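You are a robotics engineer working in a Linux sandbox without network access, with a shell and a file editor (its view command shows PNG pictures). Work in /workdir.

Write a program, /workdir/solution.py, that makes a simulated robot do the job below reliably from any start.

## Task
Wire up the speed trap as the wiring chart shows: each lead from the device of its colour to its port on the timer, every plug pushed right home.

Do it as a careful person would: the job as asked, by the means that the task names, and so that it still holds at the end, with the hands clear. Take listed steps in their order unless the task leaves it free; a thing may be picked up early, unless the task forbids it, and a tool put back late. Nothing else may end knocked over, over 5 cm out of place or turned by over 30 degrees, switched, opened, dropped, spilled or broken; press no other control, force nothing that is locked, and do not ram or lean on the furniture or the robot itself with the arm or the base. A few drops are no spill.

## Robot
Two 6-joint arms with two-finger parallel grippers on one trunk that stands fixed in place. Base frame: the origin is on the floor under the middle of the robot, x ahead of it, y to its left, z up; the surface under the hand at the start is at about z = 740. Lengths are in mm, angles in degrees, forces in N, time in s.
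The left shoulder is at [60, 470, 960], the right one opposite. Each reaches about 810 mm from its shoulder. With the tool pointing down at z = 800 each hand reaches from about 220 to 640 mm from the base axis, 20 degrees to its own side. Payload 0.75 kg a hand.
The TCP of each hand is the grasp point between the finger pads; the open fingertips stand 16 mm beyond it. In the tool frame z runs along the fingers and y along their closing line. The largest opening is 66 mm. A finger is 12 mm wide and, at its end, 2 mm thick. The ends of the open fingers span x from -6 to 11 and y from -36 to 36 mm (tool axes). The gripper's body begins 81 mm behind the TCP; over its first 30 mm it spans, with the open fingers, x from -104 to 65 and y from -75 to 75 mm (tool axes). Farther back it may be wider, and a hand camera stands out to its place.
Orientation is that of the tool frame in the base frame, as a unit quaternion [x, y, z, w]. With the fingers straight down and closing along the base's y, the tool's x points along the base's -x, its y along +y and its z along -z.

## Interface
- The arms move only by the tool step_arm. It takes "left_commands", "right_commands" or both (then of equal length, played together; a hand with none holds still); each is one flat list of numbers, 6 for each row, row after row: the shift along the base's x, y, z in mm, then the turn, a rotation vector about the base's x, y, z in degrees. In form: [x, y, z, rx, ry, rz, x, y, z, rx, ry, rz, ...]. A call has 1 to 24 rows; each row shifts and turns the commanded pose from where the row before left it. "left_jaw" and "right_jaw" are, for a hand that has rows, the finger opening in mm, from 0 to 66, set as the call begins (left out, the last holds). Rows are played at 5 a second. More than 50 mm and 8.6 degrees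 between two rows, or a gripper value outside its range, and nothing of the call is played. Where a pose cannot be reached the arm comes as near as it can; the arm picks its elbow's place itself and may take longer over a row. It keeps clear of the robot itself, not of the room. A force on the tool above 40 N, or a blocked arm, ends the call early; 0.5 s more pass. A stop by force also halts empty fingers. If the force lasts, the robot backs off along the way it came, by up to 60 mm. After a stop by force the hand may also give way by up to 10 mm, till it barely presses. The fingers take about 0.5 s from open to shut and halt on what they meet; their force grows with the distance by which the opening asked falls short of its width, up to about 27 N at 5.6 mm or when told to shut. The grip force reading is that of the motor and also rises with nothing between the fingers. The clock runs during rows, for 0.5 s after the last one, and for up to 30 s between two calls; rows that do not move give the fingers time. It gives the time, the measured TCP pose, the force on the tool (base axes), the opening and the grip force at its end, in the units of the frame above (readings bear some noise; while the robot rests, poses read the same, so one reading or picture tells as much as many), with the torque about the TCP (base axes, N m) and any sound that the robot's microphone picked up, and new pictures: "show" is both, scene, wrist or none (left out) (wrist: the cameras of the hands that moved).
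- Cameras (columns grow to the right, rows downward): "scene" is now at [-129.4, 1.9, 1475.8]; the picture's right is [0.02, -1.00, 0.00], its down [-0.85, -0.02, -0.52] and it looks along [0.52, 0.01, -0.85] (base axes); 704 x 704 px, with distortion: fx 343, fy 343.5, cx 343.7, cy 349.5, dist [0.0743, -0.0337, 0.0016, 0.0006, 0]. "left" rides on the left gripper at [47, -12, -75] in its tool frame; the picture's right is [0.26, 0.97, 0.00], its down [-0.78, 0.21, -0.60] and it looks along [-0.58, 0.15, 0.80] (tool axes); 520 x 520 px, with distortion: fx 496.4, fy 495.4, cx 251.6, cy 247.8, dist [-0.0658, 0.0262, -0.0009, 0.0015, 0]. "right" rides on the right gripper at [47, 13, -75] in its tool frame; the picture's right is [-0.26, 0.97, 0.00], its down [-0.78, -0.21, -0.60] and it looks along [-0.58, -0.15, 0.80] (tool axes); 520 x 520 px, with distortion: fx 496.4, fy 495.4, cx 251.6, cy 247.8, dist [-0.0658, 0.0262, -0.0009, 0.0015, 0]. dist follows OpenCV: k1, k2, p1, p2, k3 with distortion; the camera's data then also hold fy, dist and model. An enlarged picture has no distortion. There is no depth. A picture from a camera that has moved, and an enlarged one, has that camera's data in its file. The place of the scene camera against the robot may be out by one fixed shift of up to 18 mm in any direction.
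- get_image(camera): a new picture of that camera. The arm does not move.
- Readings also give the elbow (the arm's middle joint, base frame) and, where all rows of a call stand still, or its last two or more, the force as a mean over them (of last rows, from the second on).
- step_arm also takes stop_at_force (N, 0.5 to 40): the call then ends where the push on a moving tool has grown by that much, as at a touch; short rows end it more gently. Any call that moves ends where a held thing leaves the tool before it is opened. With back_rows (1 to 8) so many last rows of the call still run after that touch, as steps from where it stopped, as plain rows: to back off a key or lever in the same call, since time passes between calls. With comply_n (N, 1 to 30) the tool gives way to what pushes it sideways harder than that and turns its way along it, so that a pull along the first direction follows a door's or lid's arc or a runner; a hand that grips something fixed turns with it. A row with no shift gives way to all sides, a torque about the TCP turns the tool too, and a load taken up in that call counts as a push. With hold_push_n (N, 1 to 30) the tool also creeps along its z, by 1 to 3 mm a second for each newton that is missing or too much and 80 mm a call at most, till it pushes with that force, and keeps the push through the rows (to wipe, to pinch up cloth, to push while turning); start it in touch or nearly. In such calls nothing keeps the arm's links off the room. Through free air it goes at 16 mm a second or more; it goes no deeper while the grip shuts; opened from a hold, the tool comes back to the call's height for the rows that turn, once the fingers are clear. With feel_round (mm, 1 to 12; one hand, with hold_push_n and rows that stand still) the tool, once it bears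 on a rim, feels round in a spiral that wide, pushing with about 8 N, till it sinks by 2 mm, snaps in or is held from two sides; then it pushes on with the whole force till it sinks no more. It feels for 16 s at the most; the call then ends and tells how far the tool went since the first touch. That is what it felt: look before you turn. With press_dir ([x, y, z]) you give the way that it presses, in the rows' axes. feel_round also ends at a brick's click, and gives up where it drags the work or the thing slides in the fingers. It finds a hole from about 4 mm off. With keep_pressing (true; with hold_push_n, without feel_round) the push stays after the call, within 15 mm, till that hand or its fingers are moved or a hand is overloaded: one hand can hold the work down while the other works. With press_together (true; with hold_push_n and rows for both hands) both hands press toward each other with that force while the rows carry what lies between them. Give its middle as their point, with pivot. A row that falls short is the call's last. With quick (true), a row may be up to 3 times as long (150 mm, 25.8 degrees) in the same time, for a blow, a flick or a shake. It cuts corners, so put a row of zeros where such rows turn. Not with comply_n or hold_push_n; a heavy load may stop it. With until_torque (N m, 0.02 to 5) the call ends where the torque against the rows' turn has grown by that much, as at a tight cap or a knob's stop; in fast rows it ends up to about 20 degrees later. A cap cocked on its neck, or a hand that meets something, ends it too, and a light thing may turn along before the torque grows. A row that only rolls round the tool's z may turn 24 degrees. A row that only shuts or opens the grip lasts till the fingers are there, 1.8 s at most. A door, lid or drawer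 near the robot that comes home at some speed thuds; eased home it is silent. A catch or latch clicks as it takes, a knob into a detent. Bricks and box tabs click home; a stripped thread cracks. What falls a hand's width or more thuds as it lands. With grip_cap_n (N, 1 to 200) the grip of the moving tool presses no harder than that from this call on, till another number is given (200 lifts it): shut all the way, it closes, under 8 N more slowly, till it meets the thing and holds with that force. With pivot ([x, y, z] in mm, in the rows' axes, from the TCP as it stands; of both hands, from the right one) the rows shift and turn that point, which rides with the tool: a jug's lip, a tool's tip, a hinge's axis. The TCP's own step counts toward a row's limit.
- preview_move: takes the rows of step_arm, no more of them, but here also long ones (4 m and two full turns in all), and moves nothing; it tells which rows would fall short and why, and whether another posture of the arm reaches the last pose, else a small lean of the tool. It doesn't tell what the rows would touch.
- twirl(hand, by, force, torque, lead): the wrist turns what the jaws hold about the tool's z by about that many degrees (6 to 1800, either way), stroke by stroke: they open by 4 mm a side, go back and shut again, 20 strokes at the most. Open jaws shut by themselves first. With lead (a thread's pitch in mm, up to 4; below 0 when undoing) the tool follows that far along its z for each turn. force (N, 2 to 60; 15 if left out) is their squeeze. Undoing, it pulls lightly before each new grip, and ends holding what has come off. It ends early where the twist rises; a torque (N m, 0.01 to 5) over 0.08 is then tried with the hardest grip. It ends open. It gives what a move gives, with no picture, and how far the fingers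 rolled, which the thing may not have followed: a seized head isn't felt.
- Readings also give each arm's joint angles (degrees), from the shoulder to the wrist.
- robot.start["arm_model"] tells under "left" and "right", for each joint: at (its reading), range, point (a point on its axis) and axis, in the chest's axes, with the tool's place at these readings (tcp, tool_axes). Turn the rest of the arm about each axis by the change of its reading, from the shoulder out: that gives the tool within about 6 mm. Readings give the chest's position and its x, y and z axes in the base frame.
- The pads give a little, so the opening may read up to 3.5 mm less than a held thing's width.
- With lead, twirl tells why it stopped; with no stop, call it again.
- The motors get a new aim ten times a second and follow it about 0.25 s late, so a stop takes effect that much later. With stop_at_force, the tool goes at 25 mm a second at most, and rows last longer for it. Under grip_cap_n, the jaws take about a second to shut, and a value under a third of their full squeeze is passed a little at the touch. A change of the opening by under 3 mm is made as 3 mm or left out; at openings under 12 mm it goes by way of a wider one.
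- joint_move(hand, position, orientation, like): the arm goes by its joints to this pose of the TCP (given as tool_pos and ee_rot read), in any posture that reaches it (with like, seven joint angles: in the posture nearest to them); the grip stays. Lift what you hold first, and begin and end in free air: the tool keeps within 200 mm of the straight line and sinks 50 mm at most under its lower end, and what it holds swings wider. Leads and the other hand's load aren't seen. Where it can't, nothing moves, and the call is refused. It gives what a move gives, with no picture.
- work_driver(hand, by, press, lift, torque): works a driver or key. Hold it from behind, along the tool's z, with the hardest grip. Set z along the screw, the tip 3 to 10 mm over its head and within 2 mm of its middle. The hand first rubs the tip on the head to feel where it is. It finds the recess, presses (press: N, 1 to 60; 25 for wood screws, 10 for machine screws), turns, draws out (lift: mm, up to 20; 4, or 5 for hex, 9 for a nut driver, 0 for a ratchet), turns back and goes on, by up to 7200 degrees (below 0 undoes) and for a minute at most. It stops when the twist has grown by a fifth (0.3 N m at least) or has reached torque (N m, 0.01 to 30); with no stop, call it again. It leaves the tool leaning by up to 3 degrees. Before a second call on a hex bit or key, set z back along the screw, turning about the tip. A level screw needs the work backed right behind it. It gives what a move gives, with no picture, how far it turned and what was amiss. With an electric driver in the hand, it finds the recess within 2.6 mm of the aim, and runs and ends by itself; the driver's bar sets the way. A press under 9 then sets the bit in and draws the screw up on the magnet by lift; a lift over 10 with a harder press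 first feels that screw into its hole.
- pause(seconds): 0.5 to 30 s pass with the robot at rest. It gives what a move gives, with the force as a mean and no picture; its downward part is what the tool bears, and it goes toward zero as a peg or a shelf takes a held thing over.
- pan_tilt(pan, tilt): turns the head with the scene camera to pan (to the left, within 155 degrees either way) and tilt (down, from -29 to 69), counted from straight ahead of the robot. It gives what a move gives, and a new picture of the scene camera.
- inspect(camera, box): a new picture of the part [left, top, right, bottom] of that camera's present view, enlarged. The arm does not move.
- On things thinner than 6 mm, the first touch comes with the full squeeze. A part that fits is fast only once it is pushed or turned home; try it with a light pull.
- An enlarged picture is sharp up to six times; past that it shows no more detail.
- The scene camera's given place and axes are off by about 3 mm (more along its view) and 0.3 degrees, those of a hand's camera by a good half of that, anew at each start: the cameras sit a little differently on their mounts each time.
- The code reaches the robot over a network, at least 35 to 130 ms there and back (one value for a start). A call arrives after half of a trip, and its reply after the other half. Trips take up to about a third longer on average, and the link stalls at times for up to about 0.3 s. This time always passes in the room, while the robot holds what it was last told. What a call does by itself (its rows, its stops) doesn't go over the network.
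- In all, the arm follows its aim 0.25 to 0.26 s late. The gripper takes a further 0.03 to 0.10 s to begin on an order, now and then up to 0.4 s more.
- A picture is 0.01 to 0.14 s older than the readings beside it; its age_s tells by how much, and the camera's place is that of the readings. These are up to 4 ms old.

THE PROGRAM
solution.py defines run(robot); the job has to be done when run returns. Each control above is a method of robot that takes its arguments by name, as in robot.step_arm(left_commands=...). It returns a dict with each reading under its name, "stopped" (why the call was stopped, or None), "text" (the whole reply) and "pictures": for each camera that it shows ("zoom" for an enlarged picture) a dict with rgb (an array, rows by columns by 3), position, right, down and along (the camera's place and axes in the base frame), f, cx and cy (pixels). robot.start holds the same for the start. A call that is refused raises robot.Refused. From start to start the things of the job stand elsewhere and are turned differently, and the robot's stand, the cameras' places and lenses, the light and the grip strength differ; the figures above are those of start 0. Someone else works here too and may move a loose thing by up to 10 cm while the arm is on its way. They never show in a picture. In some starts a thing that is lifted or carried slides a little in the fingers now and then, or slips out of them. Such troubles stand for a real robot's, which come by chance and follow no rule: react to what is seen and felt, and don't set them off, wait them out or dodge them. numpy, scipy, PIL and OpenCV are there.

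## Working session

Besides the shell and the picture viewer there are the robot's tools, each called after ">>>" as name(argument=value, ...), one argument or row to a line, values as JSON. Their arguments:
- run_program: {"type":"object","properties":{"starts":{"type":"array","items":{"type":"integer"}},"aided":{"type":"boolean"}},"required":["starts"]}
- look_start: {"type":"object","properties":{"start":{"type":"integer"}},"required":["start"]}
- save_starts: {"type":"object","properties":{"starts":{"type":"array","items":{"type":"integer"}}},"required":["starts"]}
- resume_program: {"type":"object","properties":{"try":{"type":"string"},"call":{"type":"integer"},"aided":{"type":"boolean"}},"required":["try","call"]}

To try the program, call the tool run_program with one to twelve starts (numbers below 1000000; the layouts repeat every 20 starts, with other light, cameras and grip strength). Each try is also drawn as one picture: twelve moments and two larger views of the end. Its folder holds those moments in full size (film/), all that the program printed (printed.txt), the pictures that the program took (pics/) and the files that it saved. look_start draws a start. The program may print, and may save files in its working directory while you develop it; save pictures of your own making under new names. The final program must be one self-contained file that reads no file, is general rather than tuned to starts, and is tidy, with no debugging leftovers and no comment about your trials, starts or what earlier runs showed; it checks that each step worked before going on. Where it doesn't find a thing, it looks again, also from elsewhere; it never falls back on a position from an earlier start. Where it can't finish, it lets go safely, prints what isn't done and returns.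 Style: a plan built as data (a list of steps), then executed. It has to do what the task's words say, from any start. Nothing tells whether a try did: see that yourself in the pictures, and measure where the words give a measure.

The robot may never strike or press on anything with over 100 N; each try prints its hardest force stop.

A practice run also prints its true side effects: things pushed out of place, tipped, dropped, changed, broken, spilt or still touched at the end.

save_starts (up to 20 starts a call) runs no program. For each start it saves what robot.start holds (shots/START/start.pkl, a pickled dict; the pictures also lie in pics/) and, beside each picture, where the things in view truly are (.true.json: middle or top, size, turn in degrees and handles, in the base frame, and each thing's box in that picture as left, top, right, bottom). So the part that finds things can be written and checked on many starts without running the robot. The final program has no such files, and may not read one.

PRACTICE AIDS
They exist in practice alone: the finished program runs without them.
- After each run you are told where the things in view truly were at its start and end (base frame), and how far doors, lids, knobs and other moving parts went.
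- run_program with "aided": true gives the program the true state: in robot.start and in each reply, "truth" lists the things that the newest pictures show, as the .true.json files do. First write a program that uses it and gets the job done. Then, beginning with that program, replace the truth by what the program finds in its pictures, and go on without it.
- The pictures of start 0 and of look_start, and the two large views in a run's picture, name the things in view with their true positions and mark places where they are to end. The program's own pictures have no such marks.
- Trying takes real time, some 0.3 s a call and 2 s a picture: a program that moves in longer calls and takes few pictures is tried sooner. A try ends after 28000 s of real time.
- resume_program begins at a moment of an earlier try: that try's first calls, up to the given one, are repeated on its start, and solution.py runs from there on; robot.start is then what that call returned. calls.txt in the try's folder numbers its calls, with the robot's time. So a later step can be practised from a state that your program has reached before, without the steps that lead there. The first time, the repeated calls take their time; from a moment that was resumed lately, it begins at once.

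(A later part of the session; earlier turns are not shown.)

```bash
cd /workdir && cat src/a_head.py src/f_arm.py
```

```text
"""Wires up the speed trap: each lead from the device of its colour to its port on the timer.

The head camera finds the ports and the plugs. One hand takes a plug; its own camera and that of
the other hand, which watches from the side, guide the pin into the port and show when it is home.
Lengths are in mm, angles in degrees, forces in N.
"""
import math
from collections import defaultdict
from dataclasses import dataclass, field
from functools import lru_cache, partial, reduce
from itertools import combinations, product, takewhile
from typing import Callable

import cv2
import numpy as np
from scipy import ndimage
from scipy.optimize import least_squares
from scipy.spatial.transform import Rotation

# The wiring chart: colour of the lead, its device, its port on the timer, kind of plug.
CHART = [
    ("white", "POWER", "timer DC IN", "barrel"),
    ("green", "START", "timer START", "jack"),
    ("yellow", "RESET", "timer RESET", "jack"),
    ("blue", "DISPLAY", "timer OUT", "flat"),
    ("red", "FINISH", "timer FINISH", "jack"),
]
KIND = {colour: kind for colour, _, _, kind in CHART}
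HUES = {"yellow": 49, "green": 138, "blue": 217, "red": 358}

# Sizes of the kit. The timer's ports run from left to right in the order of the chart's rows.
TABLE_Z = 740.0
PORT_HEIGHT = 34.0
TIMER_PITCH = 42.0
HOLE = {"jack": (2.3, 2.3), "barrel": (3.3, 3.3), "flat": (6.55, 2.8)}
RING_WIDTH = 0.75

UP = np.array([0.0, 0.0, 1.0])


class Setback(Exception):
    """A step did not work out."""


# ---------------------------------------------------------------- geometry

def turn(vector):
    return Rotation.from_rotvec(np.radians(vector)).as_matrix()


def turn_of(matrix):
    return np.degrees(Rotation.from_matrix(matrix).as_rotvec())


def unit(vector):
    vector = np.asarray(vector, float)
    return vector / np.linalg.norm(vector, axis=-1, keepdims=True)


def squared_up(matrix):
    u, _, vt = np.linalg.svd(np.asarray(matrix, float))
    return u @ vt


def heading(vector):
    return math.degrees(math.atan2(vector[1], vector[0]))


def wrapped(angle):
    return (angle + 180.0) % 360.0 - 180.0


@dataclass
class Pose:
    p: np.ndarray
    R: np.ndarray

    def __matmul__(self, other):
        return Pose(self.p + self.R @ other.p, self.R @ other.R)

    def inverse(self):
        return Pose(-self.R.T @ self.p, self.R.T)

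    def place(self, points):
        return np.asarray(points, float) @ self.R.T + self.p

    def local(self, points):
        return (np.asarray(points, float) - self.p) @ self.R

    def shifted(self, shift):
        return Pose(self.p + shift, self.R)

    def nudged(self, change):
        """Shifted by change[:3] and turned about its own origin by change[3:], in the outer axes."""
        return Pose(self.p + change[:3], turn(change[3:]) @ self.R)

    def change_to(self, other):
        return np.r_[other.p - self.p, turn_of(other.R @ self.R.T)]


def level_pose(point, yaw):
    return Pose(np.array(point, float), turn([0, 0, yaw]))


# ---------------------------------------------------------------- the arms

class Kinematics:
    """The joint chain of one arm, from the robot's own model of it."""

    def __init__(self, model, chest):
        self.joints = [i for i, axis in enumerate(model["axis"]) if np.any(axis)]
        self.home = np.array(model["at"])[self.joints]
        self.limits = np.array(model["range"])[self.joints]
        self.points = chest.place(np.array(model["point"])[self.joints])
        self.axes = unit(np.array(model["axis"])[self.joints]) @ chest.R.T
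        self.tool = chest @ Pose(np.array(model["tcp"]), squared_up(np.array(model["tool_axes"]).T))
        shoulder, elbow, wrist = self.points[[1, 2, 4]]
        self.wrist, self.length = self.tool.local(wrist), np.linalg.norm([elbow - shoulder, wrist - elbow], axis=1).sum()

    def forward(self, angles):
        """The tool's pose, and how it shifts and turns per degree of each joint."""
        frame = Pose(np.zeros(3), np.eye(3))
        axes, points = [], []
        for axis, point, twist in zip(self.axes, self.points, turn(self.axes * (angles - self.home)[:, None])):
            axes.append(frame.R @ axis)
            points.append(frame.place(point))
            frame = frame @ Pose(point - twist @ point, twist)
        tool = frame @ self.tool
        return tool, np.vstack([np.radians(np.cross(axes, tool.p - np.array(points))).T, np.transpose(axes)])

    def inverse(self, pose, angles):
        """The joint angles for a pose, and whether they reach it."""
        angles = np.array(angles, float)
        if np.linalg.norm(pose.place(self.wrist) - self.points[1]) > self.length:
            return angles, False
        for _ in range(25):
            tool, jacobian = self.forward(angles)
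            error = tool.change_to(pose)
            if np.abs(error).max() < 0.002:
                return angles, bool(np.all((angles > self.limits[:, 0]) & (angles < self.limits[:, 1])))
            step = np.linalg.solve(jacobian.T @ jacobian + 1e-4 * np.eye(6), jacobian.T @ error)
            angles += step * min(1.0, 20 / np.abs(step).max())
        return angles, False


def tool_axes(yaw, tilt, roll=0.0):
    """Fingers down and leaning forward by tilt, rolled about the forward line, turned by yaw."""
    return turn([0, 0, yaw]) @ turn([roll, 0, 0]) @ turn([0, -tilt, 0]) @ np.diag([-1.0, 1.0, -1.0])


FINGER = np.array([(9.2, 0, 15.4), (9.2, 1.6, 15.4), (-0.9, 0, 15.4), (-0.9, 1.6, 15.4),
                   (-18.5, 4.3, -40), (-8, 30, -40), (18.7, 31, -40), (18.7, 0, -40)])
FINGERTIP = np.array([4.1, 0.0, 15.4])
WIDE = 66.0


def finger_hulls(tool, width):
    """The corners of the two wedge-shaped fingers."""
    return [tool.place((FINGER + [0, width / 2, 0]) * [1, side, 1]) for side in (-1, 1)]


def finger_shift(view, tool, width):
    """By how much the dark fingers appear shifted in their own camera's view, and how clearly."""
    points, normals = (np.concatenate(part) for part in
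                       zip(*(Hull(view, corners).samples(4) for corners in finger_hulls(tool, width))))
    near = (tool.local(points)[:, 2] > -12) & view.shows(view.pixels(points), 12)
    points, normals = points[near], normals[near]
    grey = np.log(blurred(view.rgb.max(-1), 1.0) + 15)
    shift, cube = np.zeros(3), np.mgrid[-4:5, -4:5, -4:5].reshape(3, -1).T
    for step, span in ((1.4, 4), (0.45, 2), (0.15, 1.5)):
        pixels = view.pixels(points + (shift + step * cube)[:, None])
        scores = np.clip(sampled(grey, pixels + span * normals) - sampled(grey, pixels - span * normals), -0.3, 0.8).mean(1)
        shift = shift + step * cube[np.argmax(scores)]
    return shift, scores.max()


class Calibration:
    """What an arm's readings are off by: joint angles, the arm's place, and its camera's seat."""

    PRIOR = np.array([1.2, 0.8, 0.8, 2.8, 2.0, 2.5] + [12.0] * 3 + [0.5] * 3 + [0.2] * 3)
    UNEXPLAINED = np.array([0.5] * 3 + [0.15] * 3)

    def __init__(self, chain, mount):
        self.chain, self.mount = chain, mount
        self.mean, self.covariance = np.zeros(len(self.PRIOR)), np.diag(self.PRIOR ** 2)

    def tool(self, angles):
        return self.chain.forward(angles + self.mean[:6])[0].shifted(self.mean[6:9])

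    def angles(self, tool, near):
        angles, reached = self.chain.inverse(tool.shifted(-self.mean[6:9]), near + self.mean[:6])
        return angles - self.mean[:6], reached

    @property
    def seat(self):
        return self.mount @ Pose(self.mean[9:12], turn(self.mean[12:]))

    def learn(self, view, angles, panel):
        tool, jacobian = self.chain.forward(angles + self.mean[:6])
        camera = tool @ self.seat
        jacobian[:3] += np.radians(np.cross(jacobian[3:].T, camera.p - tool.p)).T
        effects = np.hstack([jacobian, np.eye(6, 3), np.kron(np.eye(2), camera.R)])
        before = effects @ self.covariance @ effects.T + np.diag(self.UNEXPLAINED ** 2)
        change, after, count = locate_camera(view, panel, before)
        if count >= 2:
            gain = np.linalg.solve(before, effects @ self.covariance).T
            self.mean = self.mean + gain @ change
            self.covariance = self.covariance - gain @ (before - after) @ gain.T
        return count


# A sliding joint trails its aim by about so many degrees, and gives so much to the arm's weight.
JOINT_DRAG = np.array([0.12, 0.73, 0.3, 0.1, 0.15, 0.1])
JOINT_GIVE = np.array([0.0, 0.3, 0.4, 0.0, 0.0, 0.0])
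JOINT_STIFFNESS = np.array([76.0, 265.0, 260.0, 30.0, 115.0, 11.0])  # N m per radian
STRAINED = 4.0  # from this lead of the first joint's aim on, the robot may take the arm to be blocked
STILL = np.zeros(6)


class Arm:
    """One arm: its readings, its commanded pose and its true pose."""

    def __init__(self, robot, side):
        self.robot, self.side = robot, side
        self.sign = 1 if side == "left" else -1
        start = robot.start
        chest = Pose(np.array(start["chest position"]), squared_up(np.array(start["chest axes"]).T))
        self.chain = Kinematics(start["arm_model"][side], chest)
        self.take(start)
        self.aim, self.jaw = self.read, self.width
        self.bias = -JOINT_GIVE * self.chain.forward(self.angles)[1][2]
        self.lens = View(start["pictures"][side])
        shift, clearness = finger_shift(self.lens, self.read, self.width)
        self.fit = Calibration(self.chain, self.read.inverse() @ self.lens.pose.shifted(-shift * (clearness > 0.3)))
        self.resting = Pose(np.array([300, self.sign * 470, 930.0]), tool_axes(0, 15))
        self.resting_angles = self.fit.angles(self.resting, self.angles)[0]

    def take(self, reply):
        self.read = Pose(np.array(reply[f"{self.side}_tool_pos"], float),
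                         Rotation.from_quat(reply[f"{self.side}_ee_rot"]).as_matrix())
        rounded = np.array(reply[f"{self.side}_joint angles"])[self.chain.joints]
        tool, jacobian = self.chain.forward(rounded)
        self.angles = rounded + np.linalg.solve(jacobian.T @ jacobian + np.eye(6), jacobian.T @ tool.change_to(self.read))
        self.force = np.array(reply[f"{self.side}_ft_force"], float)
        twist = np.degrees(jacobian[:3, 0]) @ self.force / 1000 + jacobian[3:, 0] @ reply[f"{self.side}_torque"]
        self.strain = -math.degrees(twist / JOINT_STIFFNESS[0])
        self.width, self.time = reply[f"{self.side}_gripper_width"], reply["t"]

    @property
    def pose(self):
        return self.fit.tool(self.angles)

    @property
    def holds(self):
        return self.jaw == 0 and self.width > 1.5

    @property
    def lead(self):
        """How far the joints' aims lie beyond the joints."""
        return self.chain.inverse(self.aim, self.angles)[0] - self.sag(self.angles) - self.angles

    def view(self, picture):
        view = View(picture)
        view.pose = self.pose @ self.fit.seat
        return view

    def look(self):
        return self.view(self.robot.get_image(camera=self.side)["pictures"][self.side])

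    def look_from(self, place, panel):
        """Goes there with open fingers and learns from the view. Returns it, and its number of landmarks."""
        self.go(place, jaw=WIDE, rest=2)
        view = self.look()
        return view, self.fit.learn(view, self.angles, panel)

    def facing(self, point, axes, distance):
        """The pose of the tool with these axes whose camera sees a point, so far off, between the fingers."""
        eye = self.fit.mount.p
        return Pose(point - axes @ (eye + distance * unit([0, 0, 22] - eye)), axes)

    def zoom(self, point, half_width):
        camera = self.pose @ self.fit.seat
        half = max(half_width * self.lens.focal[0] / camera.local(point)[2], self.lens.size[0] / 12)
        middle = np.clip(self.lens.pixels(point, camera), half, self.lens.size - half)
        box = [int(value) for value in np.r_[middle - half, middle + half]]
        reply = self.robot.inspect(camera=self.side, box=box)
        return self.view(reply["pictures"]["zoom"])

    def sag(self, angles):
        return self.bias + JOINT_GIVE * self.chain.forward(angles)[1][2]

    def rows_to(self, angles, speed):
        """Rows that bring the aim to these angles. Shifts count in tenths of a mm, as the robot takes them."""
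        start = self.aim
        change = start.change_to(self.chain.forward(angles + self.sag(angles))[0])
        count = max(1, math.ceil(np.linalg.norm(change[:3]) / speed), math.ceil(np.linalg.norm(change[3:]) / 7))
        rows = []
        for share in np.arange(1, count + 1) / count:
            row = self.aim.change_to(start.nudged(share * change))
            rows.append(np.r_[row[:3].round(1), row[3:].round(2)])
            self.aim = self.aim.nudged(rows[-1])
        return rows

    def play(self, rows, jaw=None, **options):
        """Plays the rows that lead to the aim. A blocked arm drops its aim; if it has done so between two
        calls, only the lost strain of its first joint tells."""
        before, strain = self.read, self.strain
        if jaw is not None:
            self.jaw = options[f"{self.side}_jaw"] = float(jaw)
        for first in range(0, len(rows), 24):
            flat = [float(value) for row in rows[first:first + 24] for value in row]
            reply = self.robot.step_arm(**{f"{self.side}_commands": flat}, **options)
            self.take(reply)
            if "commanded pose is now the measured" in reply["text"]:
                self.aim = self.read
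                return reply
        if abs(strain) > STRAINED and (self.lead[0] - self.strain) / strain > 0.6:
            self.aim = reduce(Pose.nudged, rows, before)
        return reply

    def learn_sag(self, before, led, trust):
        """Each joint that has slid shows how far from its aim it rests."""
        moved, lag = self.angles - before, led - self.angles
        slack = JOINT_DRAG + 0.1
        self.bias += trust * np.where(np.abs(moved) > 0.08, lag - np.sign(moved) * JOINT_DRAG,
                                      lag - np.clip(lag, -slack, slack))

    def angles_for(self, pose, near=None):
        for start in (self.angles if near is None else near, self.resting_angles):
            angles, reached = self.fit.angles(pose, start)
            if reached:
                return angles
        raise Setback(f"the {self.side} hand cannot reach there")

    def ease(self, *poses):
        """By how much the joints keep clear of their limits, a stretched elbow and a straight wrist."""
        angles, margins = self.resting_angles, []
        for pose in poses:
            angles, reached = self.fit.angles(pose, angles)
            if not reached:
                return -90.0
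            margins += [angles[2] - 40, angles[4] - 15, np.abs(self.chain.limits - angles[:, None]).min() - 4]
        return min(margins)

    def park(self):
        if np.linalg.norm(self.pose.p - self.resting.p) > 30:
            self.go(self.resting, jaw=WIDE, rest=0, trust=0.0)

    def go(self, *poses, speed=40.0, jaw=None, rest=1, trust=0.8, **options):
        """Moves through true poses, each joint's aim leading it by its drag, and rests there."""
        goals = [self.angles]
        for pose in poses:
            goals.append(self.angles_for(pose, goals[-1]))
        rows = []
        for before, goal in zip(goals, goals[1:]):
            led = goal + JOINT_DRAG * np.clip((goal - before) / 0.1, -1, 1)
            rows += self.rows_to(led, speed)
        reply = self.play(rows + [STILL] * rest, jaw, **options)
        if not reply["stopped"]:
            self.learn_sag(before, led, trust)
        return reply

    def shift(self, vector, speed, **options):
        count = math.ceil(np.linalg.norm(vector) / speed)
        row = np.r_[np.round(vector / count, 1), 0, 0, 0]
        self.aim = self.aim.shifted(count * row[:3])
        self.play([row] * count + [STILL], **options)

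    def relax(self, jaw=None):
        """Takes the push off the hand, a hard one bit by bit."""
        while abs(self.lead[0]) > STRAINED:
            self.play(self.rows_to(self.angles + 0.72 * self.lead, 40.0) + [STILL])
        self.play(self.rows_to(self.angles, 40.0) + [STILL], jaw)

    def press(self, pose, force, trim=STILL):
        """Aims so far beyond a pose that the soft joints bear this force there, and no other."""
        goal = self.angles_for(pose)
        levers = np.degrees(self.chain.forward(goal)[1]) / 1000
        onward = np.linalg.solve(levers, np.r_[force, 0, 0, 0])
        led = goal + trim + np.degrees(levers[:3].T @ force / JOINT_STIFFNESS)
        led += JOINT_DRAG * np.clip(10 * onward / np.abs(onward).max(), -1, 1)
        return self.play(self.rows_to(led, 3.0) + [STILL])
```

```bash
cd /workdir && cat src/j_job.py
```

```text
# ---------------------------------------------------------------- the job

@dataclass
class Stance:
    """How a hand holds a plug: the fingers' lean, and the roll about the pin at the port."""
    arm: Arm
    tilt: float
    roll: float = 0.0
    cost: float = 0.0


# Leans and rolls, each with its drawback.
TILTS = {18: 0.0, 12: 0.8, 25: 1.0, 32: 2.5, 6: 3.0}
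RELAY_TILTS = {**TILTS, 0: 3.5, 42: 5.0, -10: 5.0}
ROLLS = {0: 0.0, 10: 2.0, 20: 4.0}
HEAD_TURNS = ((0, 58), (12, 54), (-12, 54), (0, 48))
COVERED = 16.0
HOME_GAP = 0.8
DRAG_HEIGHT, PULL = 7.0, 55.0
MOVES_PER_PORT = 9


class Job:
    """What is known of the table, and the things that can be done on it."""

    def __init__(self, robot):
        self.robot = robot
        self.arms = [Arm(robot, "left"), Arm(robot, "right")]
        self.wide = self.panel = self.table = None
        self.surveyed = False
        self.loose = {}  # port: the lying plug that is meant for it
        self.gaps = {}  # port with a plug in it: how far that stands out, None while it is hidden
        self.vouched = {}  # port whose plug a hand camera saw home: what the head camera made of it
        self.seen_closely, self.mistaken = [], []
        self.laid = defaultdict(list)  # port: the spots to which its plug has been moved
        self.order = []  # the ports in the order in which they are to get their plugs
        self.setbacks, self.chance = 0, np.random.default_rng(0)
        self.port_stances = lru_cache(maxsize=None)(self.port_stances)

    def other(self, arm):
        return self.arms[arm is self.arms[0]]

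    @property
    def time(self):
        return max(arm.time for arm in self.arms)

    def park(self):
        for arm in self.arms:
            arm.park()

    def is_home(self, port):
        gap = self.gaps.get(port, math.inf)
        return port in self.vouched if gap is None else gap < HOME_GAP + self.vouched.get(port, 0.0)

    def touched(self):
        self.surveyed, self.seen_closely, self.mistaken = False, [], []

    # -- looking

    def scene_zoom(self, point, half=62):
        middle = np.clip(self.wide.pixels(point), half, self.wide.size - half)
        box = [int(value) for value in np.r_[middle - half, middle + half]]
        return View(self.robot.inspect(camera="scene", box=box)["pictures"]["zoom"])

    def find_ports(self):
        self.park()
        if self.setbacks:
            pan, tilt = HEAD_TURNS[(self.setbacks - 1) % len(HEAD_TURNS)]
            self.robot.pan_tilt(pan=pan, tilt=tilt)
        self.wide = View(self.robot.get_image(camera="scene")["pictures"]["scene"])
        left, right = rough_row(self.wide)
        views = [self.scene_zoom(left + share * (right - left)) for share in (0.17, 0.5, 0.83)]
        self.panel = find_panel(views, left, right)

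    def calibrate(self, arm):
        panel = self.panel
        end = panel.span[arm.sign > 0] - arm.sign * 60
        for back, height, yaw in ((190, 130, 0), (150, 100, 20), (220, 160, -15)):
            place = Pose(panel.frame.place([-back, end, height]), tool_axes(panel.yaw - arm.sign * yaw, 22))
            if arm.ease(place) > 0 and arm.look_from(place, panel)[1] >= 4:
                return arm.park()
        raise Setback(f"the {arm.side} hand's camera does not find the devices")

    def survey(self):
        """Maps the table, sees which ports hold plugs, and finds the plugs for the others."""
        if self.surveyed:
            return
        self.park()
        panel = self.panel
        low, high = panel.span[0] - 110, panel.span[1] + 45
        views = [self.scene_zoom(panel.frame.place([-125, low + share * (high - low), 0])) for share in (0.18, 0.5, 0.82)]
        self.table = TableMap(views, panel, (-290, low), (0, high))
        for port in panel.ports.values():
            self.survey_port(port, most_central(views, port.frame.p))
        self.loose = {}
        for colour in KIND:
            ports = [port for port in panel.ends(colour) if port not in self.gaps]
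            if ports:
                self.share_out(ports, self.lying_plugs(colour)[:len(ports)])
        self.surveyed = True

    def survey_port(self, port, view):
        empty = locate_port(view, port.frame, port.kind, 1.5)[1] > 0.35
        gap = None if empty and port not in self.gaps else plug_gap([view], port)
        if gap is not None or (port in self.gaps and not empty):
            self.gaps[port] = gap
        else:
            self.forget(port)

    def forget(self, port):
        self.gaps.pop(port, None)
        self.vouched.pop(port, None)

    def lying_plugs(self, colour):
        close = [plug for plug in self.seen_closely if plug.colour == colour]
        known = close + [plug for plug in self.mistaken if plug.colour == colour]
        return close + [plug for plug in self.table.plugs(colour, FAINT_MERIT)
                        if all(apart(plug.pose, other.pose) > 10 for other in known)]

    def share_out(self, ports, plugs):
        """Each plug is meant for the port on its own side, so that the lead gets no twist."""
        if len(plugs) == 1:
            ports = sorted(ports, key=lambda port: np.linalg.norm(port.frame.p - plugs[0].pose.p))
        left = np.cross(UP, sum(plug.pose.R[:, 0] for plug in plugs) + 0.5 * self.panel.inward)
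        self.loose.update(zip(ports, sorted(plugs, key=lambda plug: -plug.pose.p @ left)))

    def close_map(self, arm, place, middle, reach):
        """The table round a point, as a hand's camera shows it from a place."""
        view, spot = arm.look_from(place, self.panel)[0], self.panel.frame.local(middle)[:2]
        return TableMap([view], self.panel, spot - reach, spot + reach, finger_hulls(arm.pose, WIDE))

    def search(self, port):
        """Looks over the table with the hands' cameras for a plug that the head camera does not show.
        If it is not there, it may hang askew in its port."""
        panel, colour = self.panel, port.colour
        known = [plug for plug in self.loose.values() if plug.colour == colour]
        self.surveyed = False
        for back in (70, 170, 260):
            for y in np.arange(panel.span[0] - 50, panel.span[1] + 50, 90):
                middle = panel.frame.place([-back, y, 0])
                arm = self.arms[int(middle[1] < 0)]
                places = (arm.facing(middle, tool_axes(panel.yaw, tilt), 240) for tilt in (-25, -10, 5, 20))
                place = next((place for place in places if arm.ease(place) > 0 and hand_is_clear(panel, place, WIDE)
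                              and np.linalg.norm(place.p[:2]) > 250), None)
                if place:
                    self.other(arm).park()
                    for plug in self.close_map(arm, place, middle, 110).plugs(colour):
                        if all(apart(plug.pose, other.pose) > 10 for other in known):
                            return self.seen_closely.append(plug)
        self.gaps[port] = None
        raise Setback(f"a {colour} plug is not to be found")

    def find_again(self, table, plug):
        """The pose of a plug in a map that is made from close by."""
        seen = next((seen for seen in table.plugs(plug.colour) if apart(seen.pose, plug.pose) < 15), None)
        if seen is None:
            guesses = [plug.pose @ level_pose([x, y, 0], 0) for x in (-3, 3) for y in (-3, 3)]
            seen = find_plug(table.views, plug.colour, guesses, LYING_DOUBT, table.covers)
        self.surveyed = False
        if seen.body_clearness < 0.25:
            self.mistaken.append(plug)
            raise Setback(f"the {plug.colour} plug is not where it was seen")
        if seen.pose.R[:, 0] @ plug.pose.R[:, 0] < 0.85:
            self.seen_closely = [seen] + [other for other in self.seen_closely if other is not plug]
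            raise Setback(f"the {plug.colour} plug points another way than it seemed")
        return lying_flat(seen.pose, self.panel)

    # -- choosing

    def whim(self):
        """A random drawback, so that a choice that has failed is not simply made again."""
        return self.chance.uniform(0, 4 * self.setbacks)

    def obstacles(self, plug):
        others = [other for other in self.loose.values() if other is not plug]
        return self.table.obstacles(plug, others, {port.colour for port in self.gaps})

    def port_stances(self, port):
        """The ways in which a hand reaches a port, the easiest first."""
        found = []
        for arm, tilt, roll in product(self.arms, TILTS, [0] if port.kind == "flat" else ROLLS):
            near, home = (tool_at_port(port, usual_hold(tilt), -arm.sign * roll, depth) for depth in (-45, PIN[port.kind]))
            ease = arm.ease(near.shifted(30 * UP), home.shifted(3 * self.panel.inward))
            if ease > 0 and hand_is_clear(self.panel, home):
                found.append(Stance(arm, tilt, -arm.sign * roll, TILTS[tilt] + ROLLS[roll] + 0.15 * max(20 - ease, 0)))
        if not found:
            raise Setback(f"neither hand reaches {port.name}")
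        return sorted(found, key=lambda stance: stance.cost)

    def can_take(self, arm, tool, width, margin=0.0):
        return (hand_is_clear(self.panel, tool, width) and fingers_miss(self.gaps, tool, width)
                and arm.ease(tool.shifted(CARRY_HEIGHT * UP), tool) > margin)

    def hover_place(self, arm, plug, grip, tool):
        """A place over a plug from which the hand sees it, turned as it will take it."""
        if not grip.remote:
            tool = tool.shifted(middle_of(plug.pose) - tool.place(FINGERTIP) - AXIS_HEIGHT * UP)
        places = (backed_off(tool, distance, 16) for distance in (62, 100, 130))
        return next((place for place in places if hand_is_clear(self.panel, place, WIDE) and arm.ease(place) > -3), None)

    def takes(self, plug, stances, choice):
        """The pairs of a stance and a grip with which a plug can be taken, the best first."""
        for stance, grip in sorted(product(stances, choice), key=lambda pair: pair[0].cost + pair[1].cost + self.whim()):
            tool = plug.pose @ grip.hold(stance.tilt).inverse()
            if self.can_take(stance.arm, tool, grip.opening) and self.hover_place(stance.arm, plug, grip, tool):
                yield stance, grip

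    def direct_take(self, port, tolerance):
        """How the plug for a port can go there in one move, if it is free and within one hand's reach."""
        plug = self.loose[port]
        obstacles = self.obstacles(plug)
        tolerance -= burden(self.table, plug, obstacles)
        choice = [grip for grip in grips(self.table, plug, obstacles) if grip.firm and grip.cost < tolerance]
        for stance, grip in self.takes(plug, self.port_stances(port), choice):
            if hand_is_clear(self.panel, tool_at_port(port, grip.hold(stance.tilt), stance.roll, PIN[port.kind])):
                return stance, grip
        return None

    def watch_place(self, watcher, port):
        for (yaw, tilt), distance in product(((68, 37), (60, 35), (76, 37), (52, 32)), range(310, 520, 30)):
            place = watcher.facing(port.frame.p, tool_axes(self.panel.yaw - watcher.sign * yaw, tilt), distance)
            if watcher.ease(place) > 0:
                return place
        raise Setback(f"the {watcher.side} hand finds no place from which to watch {port.name}")

    def spots(self, port, plug, cords, loops, dragged):
        """Places on the table for a plug as (drawback, pose, the turn that its cord will give it), the best
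        first: bare, near, not tried yet, where none of these cords will lie, and on the same side of these
        loops as its partner."""
        table, panel = self.table, self.panel
        obstacles = self.obstacles(plug)
        to_come = blurred(np.max([table.stroke(cord, 6) for cord in cords], 0), 5) if cords else 0 * obstacles
        taken = np.max([obstacles, to_come, ~table.shown], 0).astype(np.float32)
        points = table.points[::6, ::6]
        x, y, _ = np.moveaxis(panel.frame.local(points), -1, 0)
        way, ground = np.linalg.norm(points - plug.pose.p, axis=-1), blurred(obstacles, 6)
        crossed = np.mean([sampled(ground, table.index(middle_of(plug.pose) + share * (points - plug.pose.p)))
                           for share in np.linspace(0, 1, 12)], 0)
        cost = way * (0.4 + crossed * (4 if dragged else 1.5)) + 0.15 * np.maximum(-x - 110, 0)
        partner = panel.partner(port)
        partner_pose = self.loose[partner].pose if partner in self.loose else slid(partner.frame, -20)
        side = np.sign(panel.across(port.frame) - panel.across(partner.frame))
        cost += 1.5 * np.clip(15 - side * (y - panel.across(partner_pose)), 0, 40)
        for loop in loops:
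            inside = table.area(loop)
            cost += 40 * np.abs(inside[::6, ::6] - table.under(inside, partner_pose, (-BODY_MIDDLE,) * 2, (0, 0)))
        for tried in self.laid[port]:
            cost += 50 * np.exp(-(np.linalg.norm(points - tried.p, axis=-1) / 35) ** 2)
        cost[(x > -42) | (x < -200) | (y > panel.span[1]) | (way < 14) | (way > (90 if dragged else 500))] = math.inf
        present, found = wrapped(heading(plug.pose.R[:, 0]) - panel.yaw), []
        root = slid(table.cord(plug)[:16][-1], -30).p
        cost += 1.5 * np.maximum((points - plug.pose.p) @ unit(root - plug.pose.p) - 45, 0)
        bearing = np.degrees(np.arctan2(points[..., 1] - root[1], points[..., 0] - root[0]))
        liked = present + 35 * np.tanh(wrapped(bearing - heading(plug.pose.p - root)) / 35)
        for yaw in range(-75, 76, 15):
            if abs(wrapped(yaw - present)) <= 125:
                u, v = kernel_axes(56, yaw)
                room = ((u > -34) & (u < 16) & (v < THICKNESS[port.kind] / 2 + 9)) + 0.06 * ((u < 26) & (v < 28))
                spring = wrapped(liked - yaw)
                total = cost + cv2.filter2D(taken, -1, room)[::6, ::6] + np.abs(spring) + 0.3 * abs(yaw) + 5 * self.whim()
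                found += [(total[at], points[at], yaw, spring[at]) for at in zip(*np.nonzero(total < math.inf))]
        for value, point, yaw, spring in sorted(found, key=lambda spot: spot[0]):
            yield value, level_pose(point, panel.yaw + yaw), spring

    def free_spot(self, port, plug, arm, hold, dragged=False):
        """Where this hand best lays a plug down; if it can, where one move will take it to its port."""
        cords, loops = Forecast(self.panel, self.table, self.loose).before(port, self.order)
        takers = {(stance.arm, stance.tilt) for stance in self.port_stances(port)}

        @lru_cache(maxsize=None)
        def beyond_reach(x, y, yaw):
            pose = level_pose([x, y, plug.pose.p[2]], yaw)
            return not any(self.can_take(taker, pose @ usual_hold(tilt).inverse(), 28, 4) for taker, tilt in takers)

        least, best = math.inf, None
        for cost, spot, spring in self.spots(port, plug, cords, loops, dragged):
            if cost > least:
                break
            recoil = 15 * unit(plug.pose.p - spot.p)
            lies = [swung(spot, 0.8 * spring + doubt).shifted(recoil) for doubt in (-30, -12, 12, 30)]
            misses = sum(beyond_reach(*(12 * np.rint(np.r_[lie.p[:2], heading(lie.R[:, 0])] / 12))) for lie in lies)
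            cost += misses * (7 if dragged or cords else 70)
            if cost < least and self.can_take(arm, spot @ hold.inverse(), 28, 3):
                least, best = cost, spot
        if best is None:
            raise Setback(f"there is no free place for the {plug.colour} plug")
        return best

    # -- doing

    def pick(self, plug, stance, grip):
        """Shuts the fingers on a lying plug. Returns how it sits in the tool's frame."""
        arm, hold = stance.arm, grip.hold(stance.tilt)
        table = self.close_map(arm, self.hover_place(arm, plug, grip, plug.pose @ hold.inverse()), middle_of(plug.pose), 70)
        lying = plug.pose if grip.remote else self.find_again(table, plug)
        tool = (lying @ hold.inverse()).shifted((lying @ grip.place).R[:, 1] * (grip.gaps[0] - grip.gaps[1]) / 2)
        arm.play([STILL], jaw=grip.opening)
        arm.go(tool.shifted(50 * UP), tool.shifted(24 * UP), speed=15)
        arm.go(tool.shifted(15 * UP), speed=5, trust=0.6)
        self.touched()
        arm.go(tool.shifted(-1.0 * UP), speed=4, trust=0.0, stop_at_force=25)
        arm.relax()
        arm.play([STILL] * 4, jaw=0)
        if not arm.holds:
            raise Setback(f"the {arm.side} hand has missed the {plug.colour} plug")
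        return hold.shifted((arm.pose.local((lying @ grip.place).p) - (hold @ grip.place).p) * [1, 0, 1])

    def lay_down(self, arm, tool, height):
        """Carries what a hand holds at a height over the table to where the tool has this pose."""
        arm.go(arm.pose.shifted(max(tool.p[2] + height - arm.pose.p[2], 1.0) * UP), speed=15, trust=0.0)
        arm.go(tool.shifted(height * UP), tool.shifted(min(height, 15) * UP), speed=6 if height < 15 else 20)
        arm.go(tool.shifted(1.5 * UP), speed=5, trust=0.0, stop_at_force=25)
        arm.relax(jaw=arm.width + 11)
        arm.shift(-60 * arm.pose.R[:, 2], 15)

    def relay(self, port, spot=None):
        """Moves the plug for a port to this spot or a good one on the table. From under a cord it is dragged out."""
        plug = self.loose[port]
        obstacles = self.obstacles(plug)
        stances = [Stance(arm, tilt, cost=cost + 0.5 * (arm.sign * plug.pose.p[1] < 0))
                   for arm in self.arms for tilt, cost in RELAY_TILTS.items()]
        for stance, grip in self.takes(plug, stances, grips(self.table, plug, obstacles)):
            hold = grip.hold(stance.tilt)
            dragged = not spot and (grip.thickness < THICKNESS[port.kind] or grip.cost + burden(self.table, plug, obstacles) > COVERED)
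            if grip.remote:
                goal = plug.pose.shifted(-PULL * nearest_pose(self.table, plug, (plug.pose @ grip.place).p).R[:, 0])
            else:
                goal = spot or self.free_spot(port, plug, stance.arm, hold, dragged)
            if self.can_take(stance.arm, goal @ hold.inverse(), grip.opening, -3):
                self.pick(plug, stance, grip)
                self.laid[port].append(goal)
                height = DRAG_HEIGHT if dragged else min(16 + apart(goal, plug.pose) / 2, CARRY_HEIGHT - AXIS_HEIGHT)
                return self.lay_down(stance.arm, goal @ hold.inverse(), height)
        raise Setback(f"no hand can take the {plug.colour} plug")

    def unhook(self):
        """Frees the loose leads that are hooked into each other."""
        for _ in range(len(CHART)):
            self.survey()
            moves = hooks(self.table, self.loose)
            if not moves:
                return
            self.relay(*moves[0])

    def put_back(self, port, stance):
        """Takes the held plug away from its port and lays it on the table."""
        arm, hold = stance.arm, usual_hold(stance.tilt)
        arm.shift(-25 * self.panel.inward, 5)
        below = Plug(port.colour, lying_flat(slid(port.frame, -70), self.panel), None)
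        self.lay_down(arm, self.free_spot(port, below, arm, hold) @ hold.inverse(), CARRY_HEIGHT - AXIS_HEIGHT)

    def plug_in(self, port, stance, grip):
        arm, watcher = stance.arm, self.other(stance.arm)
        place = self.watch_place(watcher, port)
        insertion = Insertion(self.panel, port, arm, watcher, self.pick(self.loose[port], stance, grip), stance.roll)
        check_hold(arm, port.kind)
        arm.go(arm.pose.shifted((CARRY_HEIGHT - AXIS_HEIGHT) * UP), speed=15, trust=0.0)
        try:
            arm.go(insertion.tool_at(-45).shifted(30 * UP), insertion.tool_at(-26), speed=20)
            check_hold(arm, port.kind)
            watcher.look_from(place, self.panel)
            insertion.insert()
        except Setback:
            watcher.park()
            if arm.holds:
                self.put_back(port, stance)
            raise
        self.gaps[port] = None
        insertion.drive_home()
        insertion.let_go()

    def reseat(self, port):
        """Looks closely at a plug that may not be home. Pushes it again, or else takes it out."""
        stance = self.port_stances(port)[0]
        watcher = self.other(stance.arm)
        insertion = Insertion(self.panel, port, stance.arm, watcher, None, stance.roll)
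        place = self.watch_place(watcher, port)
        gap = insertion.look_closely(stance.tilt, place)
        if gap is not None and gap < HOME_GAP:
            self.vouched[port] = max(self.gaps[port] or 0.0, 0.0)
            return self.park()
        self.touched()
        if gap is not None:
            for back in (BODY_GRIP, SHOULDER_GRIP) if PIN[port.kind] - gap < 6.5 else (SHOULDER_GRIP,):
                insertion.push_again(stance.tilt, back, gap)
                gap = insertion.look_closely(stance.tilt, place)
                if gap is None or gap < HOME_GAP:
                    return
        watcher.park()
        self.forget(port)
        insertion.pull_out(stance.tilt, gap)
        self.put_back(port, stance)

    def wire(self, port):
        """Gets a plug home in this port. Plugs that its cord would cover are first moved aside."""
        relays, cleared = 0, {port}
        self.order = self.order[self.order.index(port):]
        for moves in range(MOVES_PER_PORT + 1):
            self.survey()
            if self.is_home(port):
                return
            if moves == MOVES_PER_PORT:
                raise Setback(f"the plug for {port.name} is not home after {moves} moves")
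            if port in self.gaps:
                self.reseat(port)
                continue
            if port not in self.loose:
                self.search(port)
                continue
            take = self.direct_take(port, COVERED * 2 ** max(relays - 1, 0))
            if take is None or (self.setbacks == 2 and relays == 0):
                relays += 1
                self.relay(port)
                continue
            cords = Forecast(self.panel, self.table, self.loose).cords(port.colour, [port])
            in_the_way = [other for other, plug in self.loose.items()
                          if other not in cleared and covering(cords, plug.pose) > 0.4
                          and not grips(self.table, plug, self.obstacles(plug))[0].remote]
            if in_the_way and self.setbacks < 2:
                cleared.add(in_the_way[0])
                self.relay(in_the_way[0])
            else:
                self.plug_in(port, *take)

    def withdraw(self):
        """Puts down what a hand holds, lifts the hands clear and parks them."""
        self.surveyed = False
        for arm in self.arms if self.panel else ():
            ahead, _, height = self.panel.frame.local(arm.pose.place(FINGERTIP))
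            if arm.holds and ahead < -40 and height > 8:
                arm.shift((4 - height) * UP, 5, stop_at_force=25)
            if height < 75:
                arm.relax(jaw=max(arm.width + 10, 22) if arm.width < 20 else None)
                arm.shift(-60 * arm.pose.R[:, 2], 15)
        self.park()
```

```bash
cd /workdir && cat src/h_hand.py src/k_run.py
```

```text
# ---------------------------------------------------------------- one plug into one port

HAND_BODY = np.array([(x, y, -81.0) for x in np.linspace(-104, 65, 9) for y in (-75, 0, 75)]
                     + [(x, y, -72.0) for x in (30, 65) for y in (-30, 30)])
CARRY_HEIGHT = 65.0
BODY_GRIP, SHOULDER_GRIP = 18.0, 35.0


def usual_hold(tilt, back=BODY_GRIP):
    """A lying plug in the tool's frame, when the fingertips stand on the table so far behind its front."""
    axes = tool_axes(0, tilt)
    height = -(FINGER @ axes[2]).min() - AXIS_HEIGHT
    return Pose(np.array([-back - axes[0] @ FINGERTIP, 0, height]), axes).inverse()


def tool_at_port(port, hold, roll, depth):
    """The tool's pose with the held plug in line and its tip so deep in the port."""
    return port.frame @ Pose(np.array([depth - PIN[port.kind], 0, 0]), turn([roll, 0, 0])) @ hold.inverse()


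def backed_off(tool, distance, behind=0.0):
    return tool @ Pose(np.array([behind, 0, -distance]), np.eye(3))


def finger_outline(height, width):
    """The least and greatest x, and the greatest y, of the fingers at a height above their tips."""
    return -0.9 - 0.32 * height, 9.2 + 0.17 * height, width / 2 + 1.6 + 0.52 * height


def hand_is_clear(panel, tool, width=24.0):
    """Whether the gripper stays in front of the devices or above them."""
    heights = np.linspace(0, 90, 10)
    least, greatest, beside = finger_outline(heights, width)
    fingers = [np.c_[x, side * beside, FINGERTIP[2] - heights] for x in (np.maximum(least, -19), greatest) for side in (-1, 1)]
    x, y, z = panel.frame.local(tool.place(np.vstack([HAND_BODY, *fingers]))).T
    roof = np.where(x > 62, 133, np.where(y < panel.span[0] + 62, 113, 87))
    return bool(np.all((x < -1) | (z > roof)) and z[:len(HAND_BODY)].min() > 25)


def fingers_miss(ports, tool, width):
    """Whether the fingers come down to this pose without meeting or enclosing the plugs in these ports."""
    spots = [slid(port.frame, -back).p - lift * UP for port in ports for back in range(0, 36, 5) for lift in (0, 12, 24)]
    x, y, z = tool.local(np.reshape(spots, (-1, 3))).T
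    least, greatest, beside = finger_outline(FINGERTIP[2] - z, width)
    return not np.any((x > least - 7) & (x < greatest + 7) & (np.abs(y) < beside + 7))


def check_hold(arm, kind):
    if abs(arm.width - (THICKNESS[kind] - 1.2)) > 2.0:
        raise Setback(f"the {arm.side} hand does not hold the plug")


class Insertion:
    """Guides a held plug into a port, by the holding hand's camera and by that of the watching hand."""

    def __init__(self, panel, port, arm, watcher, hold, roll):
        self.panel, self.port, self.arm, self.watcher, self.hold, self.roll = panel, port, arm, watcher, hold, roll
        self.pin, self.trim, self.snapped = PIN[port.kind], np.zeros(6), False
        self.anchors = {arm: np.zeros(3), watcher: np.zeros(3)}

    @property
    def plug(self):
        return self.arm.pose @ self.hold

    @property
    def tip(self):
        """The pin's tip in the port's frame."""
        return self.port.frame.local(self.plug.place([self.pin, 0, 0]))

    def tool_at(self, depth):
        return tool_at_port(self.port, self.hold, self.roll, depth)

    def anchored(self, arm, view, reach):
        """Shifts the view so that it shows the port's hole exactly where that is taken to be."""
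        view.pose = view.pose.shifted(self.anchors[arm])
        if reach:
            spot, quality = locate_port(view, self.port.frame, self.port.kind, reach)
            if quality > 0.3:
                sight = unit(spot - view.pose.p)
                shift = self.port.frame.p - spot
                shift -= sight * (shift @ sight)
                self.anchors[arm] += shift
                view.pose = view.pose.shifted(shift)
        return view

    def measure(self, reach=0.0):
        """The held plug as both cameras show it; they look further round if it is not where it was."""
        views = [self.anchored(self.arm, self.arm.look(), reach),
                 self.anchored(self.watcher, self.watcher.zoom(self.plug.place([-4, 0, 0]), 42), reach)]
        tool = self.arm.pose.shifted(self.anchors[self.arm])
        covers = finger_hulls(tool, self.arm.width + 1.2)
        scene = views, self.port.colour
        plug = fit_plug(*scene, self.plug, (2, 1, 1, 1.5, 2.5, 2), covers, self.port.frame)
        if plug.body_clearness < 0.55:
            pivot = Pose(np.array([-BODY_GRIP, 0, 0]), np.eye(3))
            guesses = [self.plug @ pivot @ Pose(np.array([slide, 0, drop]), turn([0, pitch, 0])) @ pivot.inverse()
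                       for slide in (-6, 0, 6) for drop in (-2, 2) for pitch in (-16, 0, 16)]
            plug = find_plug(*scene, guesses + [plug.pose], (2.5, 1.2, 1.5, 1.5, 5, 2), covers, self.port.frame)
        return plug

    def approach(self, *depths):
        for depth in depths:
            self.arm.go(self.tool_at(depth), speed=1.0 if depth > -12 else 3.0, trust=0.45 if depth < 0 else 0.0)
            check_hold(self.arm, self.port.kind)

    def push(self, force):
        """Pushes along the port. Tells whether the arm could keep that force up."""
        arm = self.arm
        reply = arm.press(self.tool_at(self.tip[0] + 0.5), force * self.panel.inward, self.trim)
        self.trim = self.trim + 0.5 * (arm.angles_for(self.tool_at(self.tip[0])) - arm.angles)
        self.snapped |= "snap" in reply["text"]
        return not reply["stopped"]

    def line_up(self):
        """Brings the tip close before the port, until two looks agree on how the plug sits."""
        for depth, reach in ((-18, 7), (-11, 3), (-11, 3), (-11, 3)):
            self.approach(depth - 3, depth)
            before, seen = self.plug, self.measure(reach)
            if seen.body_clearness < 0.3:
                raise Setback("the plug is not seen in the fingers")
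            self.hold = self.arm.pose.inverse() @ seen.pose
            if self.arm.ease(self.tool_at(self.pin)) < -12 or not hand_is_clear(self.panel, self.tool_at(self.pin - 3)):
                raise Setback("the plug sits askew in the fingers")
            if depth > -15 and np.linalg.norm(before.p - seen.pose.p) < 1.5:
                return

    def enter(self):
        """Feeds the pin into the hole. Tells whether it went in."""
        for _ in range(3):
            self.approach(-7, -4, -1.5)
            if np.linalg.norm(self.tip[1:]) < 0.8:
                break
        self.approach(3)
        self.trim = np.zeros(6)
        for force in (3, 6, 8, 11):
            self.push(force)
        return self.tip[0] > 3.0

    def insert(self):
        for _ in range(4):
            self.line_up()
            if self.enter():
                return
            self.arm.relax()
        raise Setback("the pin does not go into the port")

    def shove(self, force):
        """Builds up a push that the arm can keep up, and lets the robot's own force control add to it."""
        if all(self.push(share * force) for share in (0.4, 0.75, 1.0)):
            self.arm.play([STILL] * 10, hold_push_n=23, press_dir=self.panel.inward.tolist())

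    def drive_home(self):
        """Pushes ever harder, until the plug is heard or seen to be home, or the arm or the grip gives out."""
        for force in (14, 17, 19, 21, 24, 27):
            if not self.push(force):
                if self.tip[0] < self.pin - 0.8 and not self.snapped:
                    self.shove(min(force - 3, 17))
                return
            if self.snapped and force > 17:
                return
            if self.tip[0] > self.pin + (-0.6 if force > 17 else 1.5):
                seen = self.measure()
                self.hold = slid(self.hold, self.plug.local(seen.pose.p)[0] * (seen.body_clearness > 0.3))
                if self.tip[0] > self.pin - 0.3 or not hand_is_clear(self.panel, self.tool_at(self.pin + 1)):
                    return

    def let_go(self):
        self.arm.relax()
        self.arm.relax(jaw=THICKNESS[self.port.kind] + 13)
        self.arm.shift(-50 * self.arm.pose.R[:, 2], 15)

    def look_closely(self, tilt, watch_place):
        """The gap of a plug that is in the port, as the cameras of the two empty hands show it."""
        arm, self.hold = self.arm, usual_hold(tilt)
        above, _ = arm.look_from(backed_off(self.tool_at(self.pin), 55, 25), self.panel)
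        wide, _ = self.watcher.look_from(watch_place, self.panel)
        aside = self.watcher.zoom(slid(self.port.frame, -12).p, 42)
        aside.pose = wide.pose
        return plug_gap([above, aside], self.port, finger_hulls(arm.pose, WIDE))

    def take_in_port(self, tilt, back, gap, room=11):
        self.hold, self.trim = usual_hold(tilt, back), np.zeros(6)
        tool = self.tool_at(self.pin - gap)
        self.arm.go(backed_off(tool, 45), backed_off(tool, 22), speed=15, jaw=THICKNESS[self.port.kind] + room)
        self.arm.go(backed_off(tool, 10), speed=5)
        self.arm.go(tool, speed=3)
        self.arm.play([STILL] * 4, jaw=0)

    def push_again(self, tilt, back, gap):
        """Takes a plug that stands out of its port so far behind its front, and pushes it."""
        self.take_in_port(tilt, back, gap)
        self.shove(16)
        self.let_go()

    def pull_out(self, tilt, gap):
        """Takes the plug out of its port. Its gap is None if it hangs there askew."""
        self.take_in_port(tilt, BODY_GRIP, *((2.0, 24) if gap is None else (gap,)))
        check_hold(self.arm, self.port.kind)
        self.arm.go(self.tool_at(-25), speed=2, trust=0.0)
        if self.tip[0] > -3:
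            raise Setback(f"the plug does not come out of {self.port.name}")


# ---------------------------------------------------------------- the plan

ROUNDS = 4
PATIENCE = 4000.0  # seconds, after which no step is tried any more


@dataclass
class Step:
    title: str
    action: Callable
    tries: int
    essential: bool = False


def setup_plan(job):
    return [Step("find the ports", job.find_ports, 1 + len(HEAD_TURNS), essential=True),
            *(Step(f"calibrate the {arm.side} arm", partial(job.calibrate, arm), 2, essential=True) for arm in job.arms),
            Step("survey the table", job.survey, 2, essential=True),
            Step("unhook the leads", job.unhook, 3)]


def wiring_plan(job):
    """A step for each port whose plug is not home, and a last look at all of them."""
    waiting = [port for port in job.panel.ports.values() if not job.is_home(port)]
    order = [port for port in waiting if port in job.gaps] + Forecast(job.panel, job.table, job.loose).order()
    job.order = order + [port for port in waiting if port not in order]
    steps = [Step(f"plug the {port.colour} lead into {port.name}", partial(job.wire, port), 4) for port in job.order]
    return steps and steps + [Step("check all the ports", job.survey, 2)]


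def perform(job, step):
    """Tries a step until it has worked. Tells whether it has."""
    for setbacks in range(step.tries):
        if job.time > PATIENCE:
            break
        job.setbacks = setbacks
        try:
            step.action()
            return True
        except (Setback, job.robot.Refused) as trouble:
            print(f"Setback in '{step.title}': {trouble}")
            job.withdraw()
    return False


def execute(job, plan):
    """Carries out the steps in their order, unless an essential one fails. Tells whether it got through."""
    return all(perform(job, step) or not step.essential for step in plan)


def run(robot):
    job = Job(robot)
    if not execute(job, setup_plan(job)):
        print("Not done: no lead is plugged in.")
        return
    for _ in range(ROUNDS):
        execute(job, wiring_plan(job))
    job.withdraw()
    undone = [f"{port.colour} lead in {port.name}" for port in job.panel.ports.values() if not job.is_home(port)]
    print(f"Not done: {', '.join(undone)}." if undone else "All ten plugs are home.")
```

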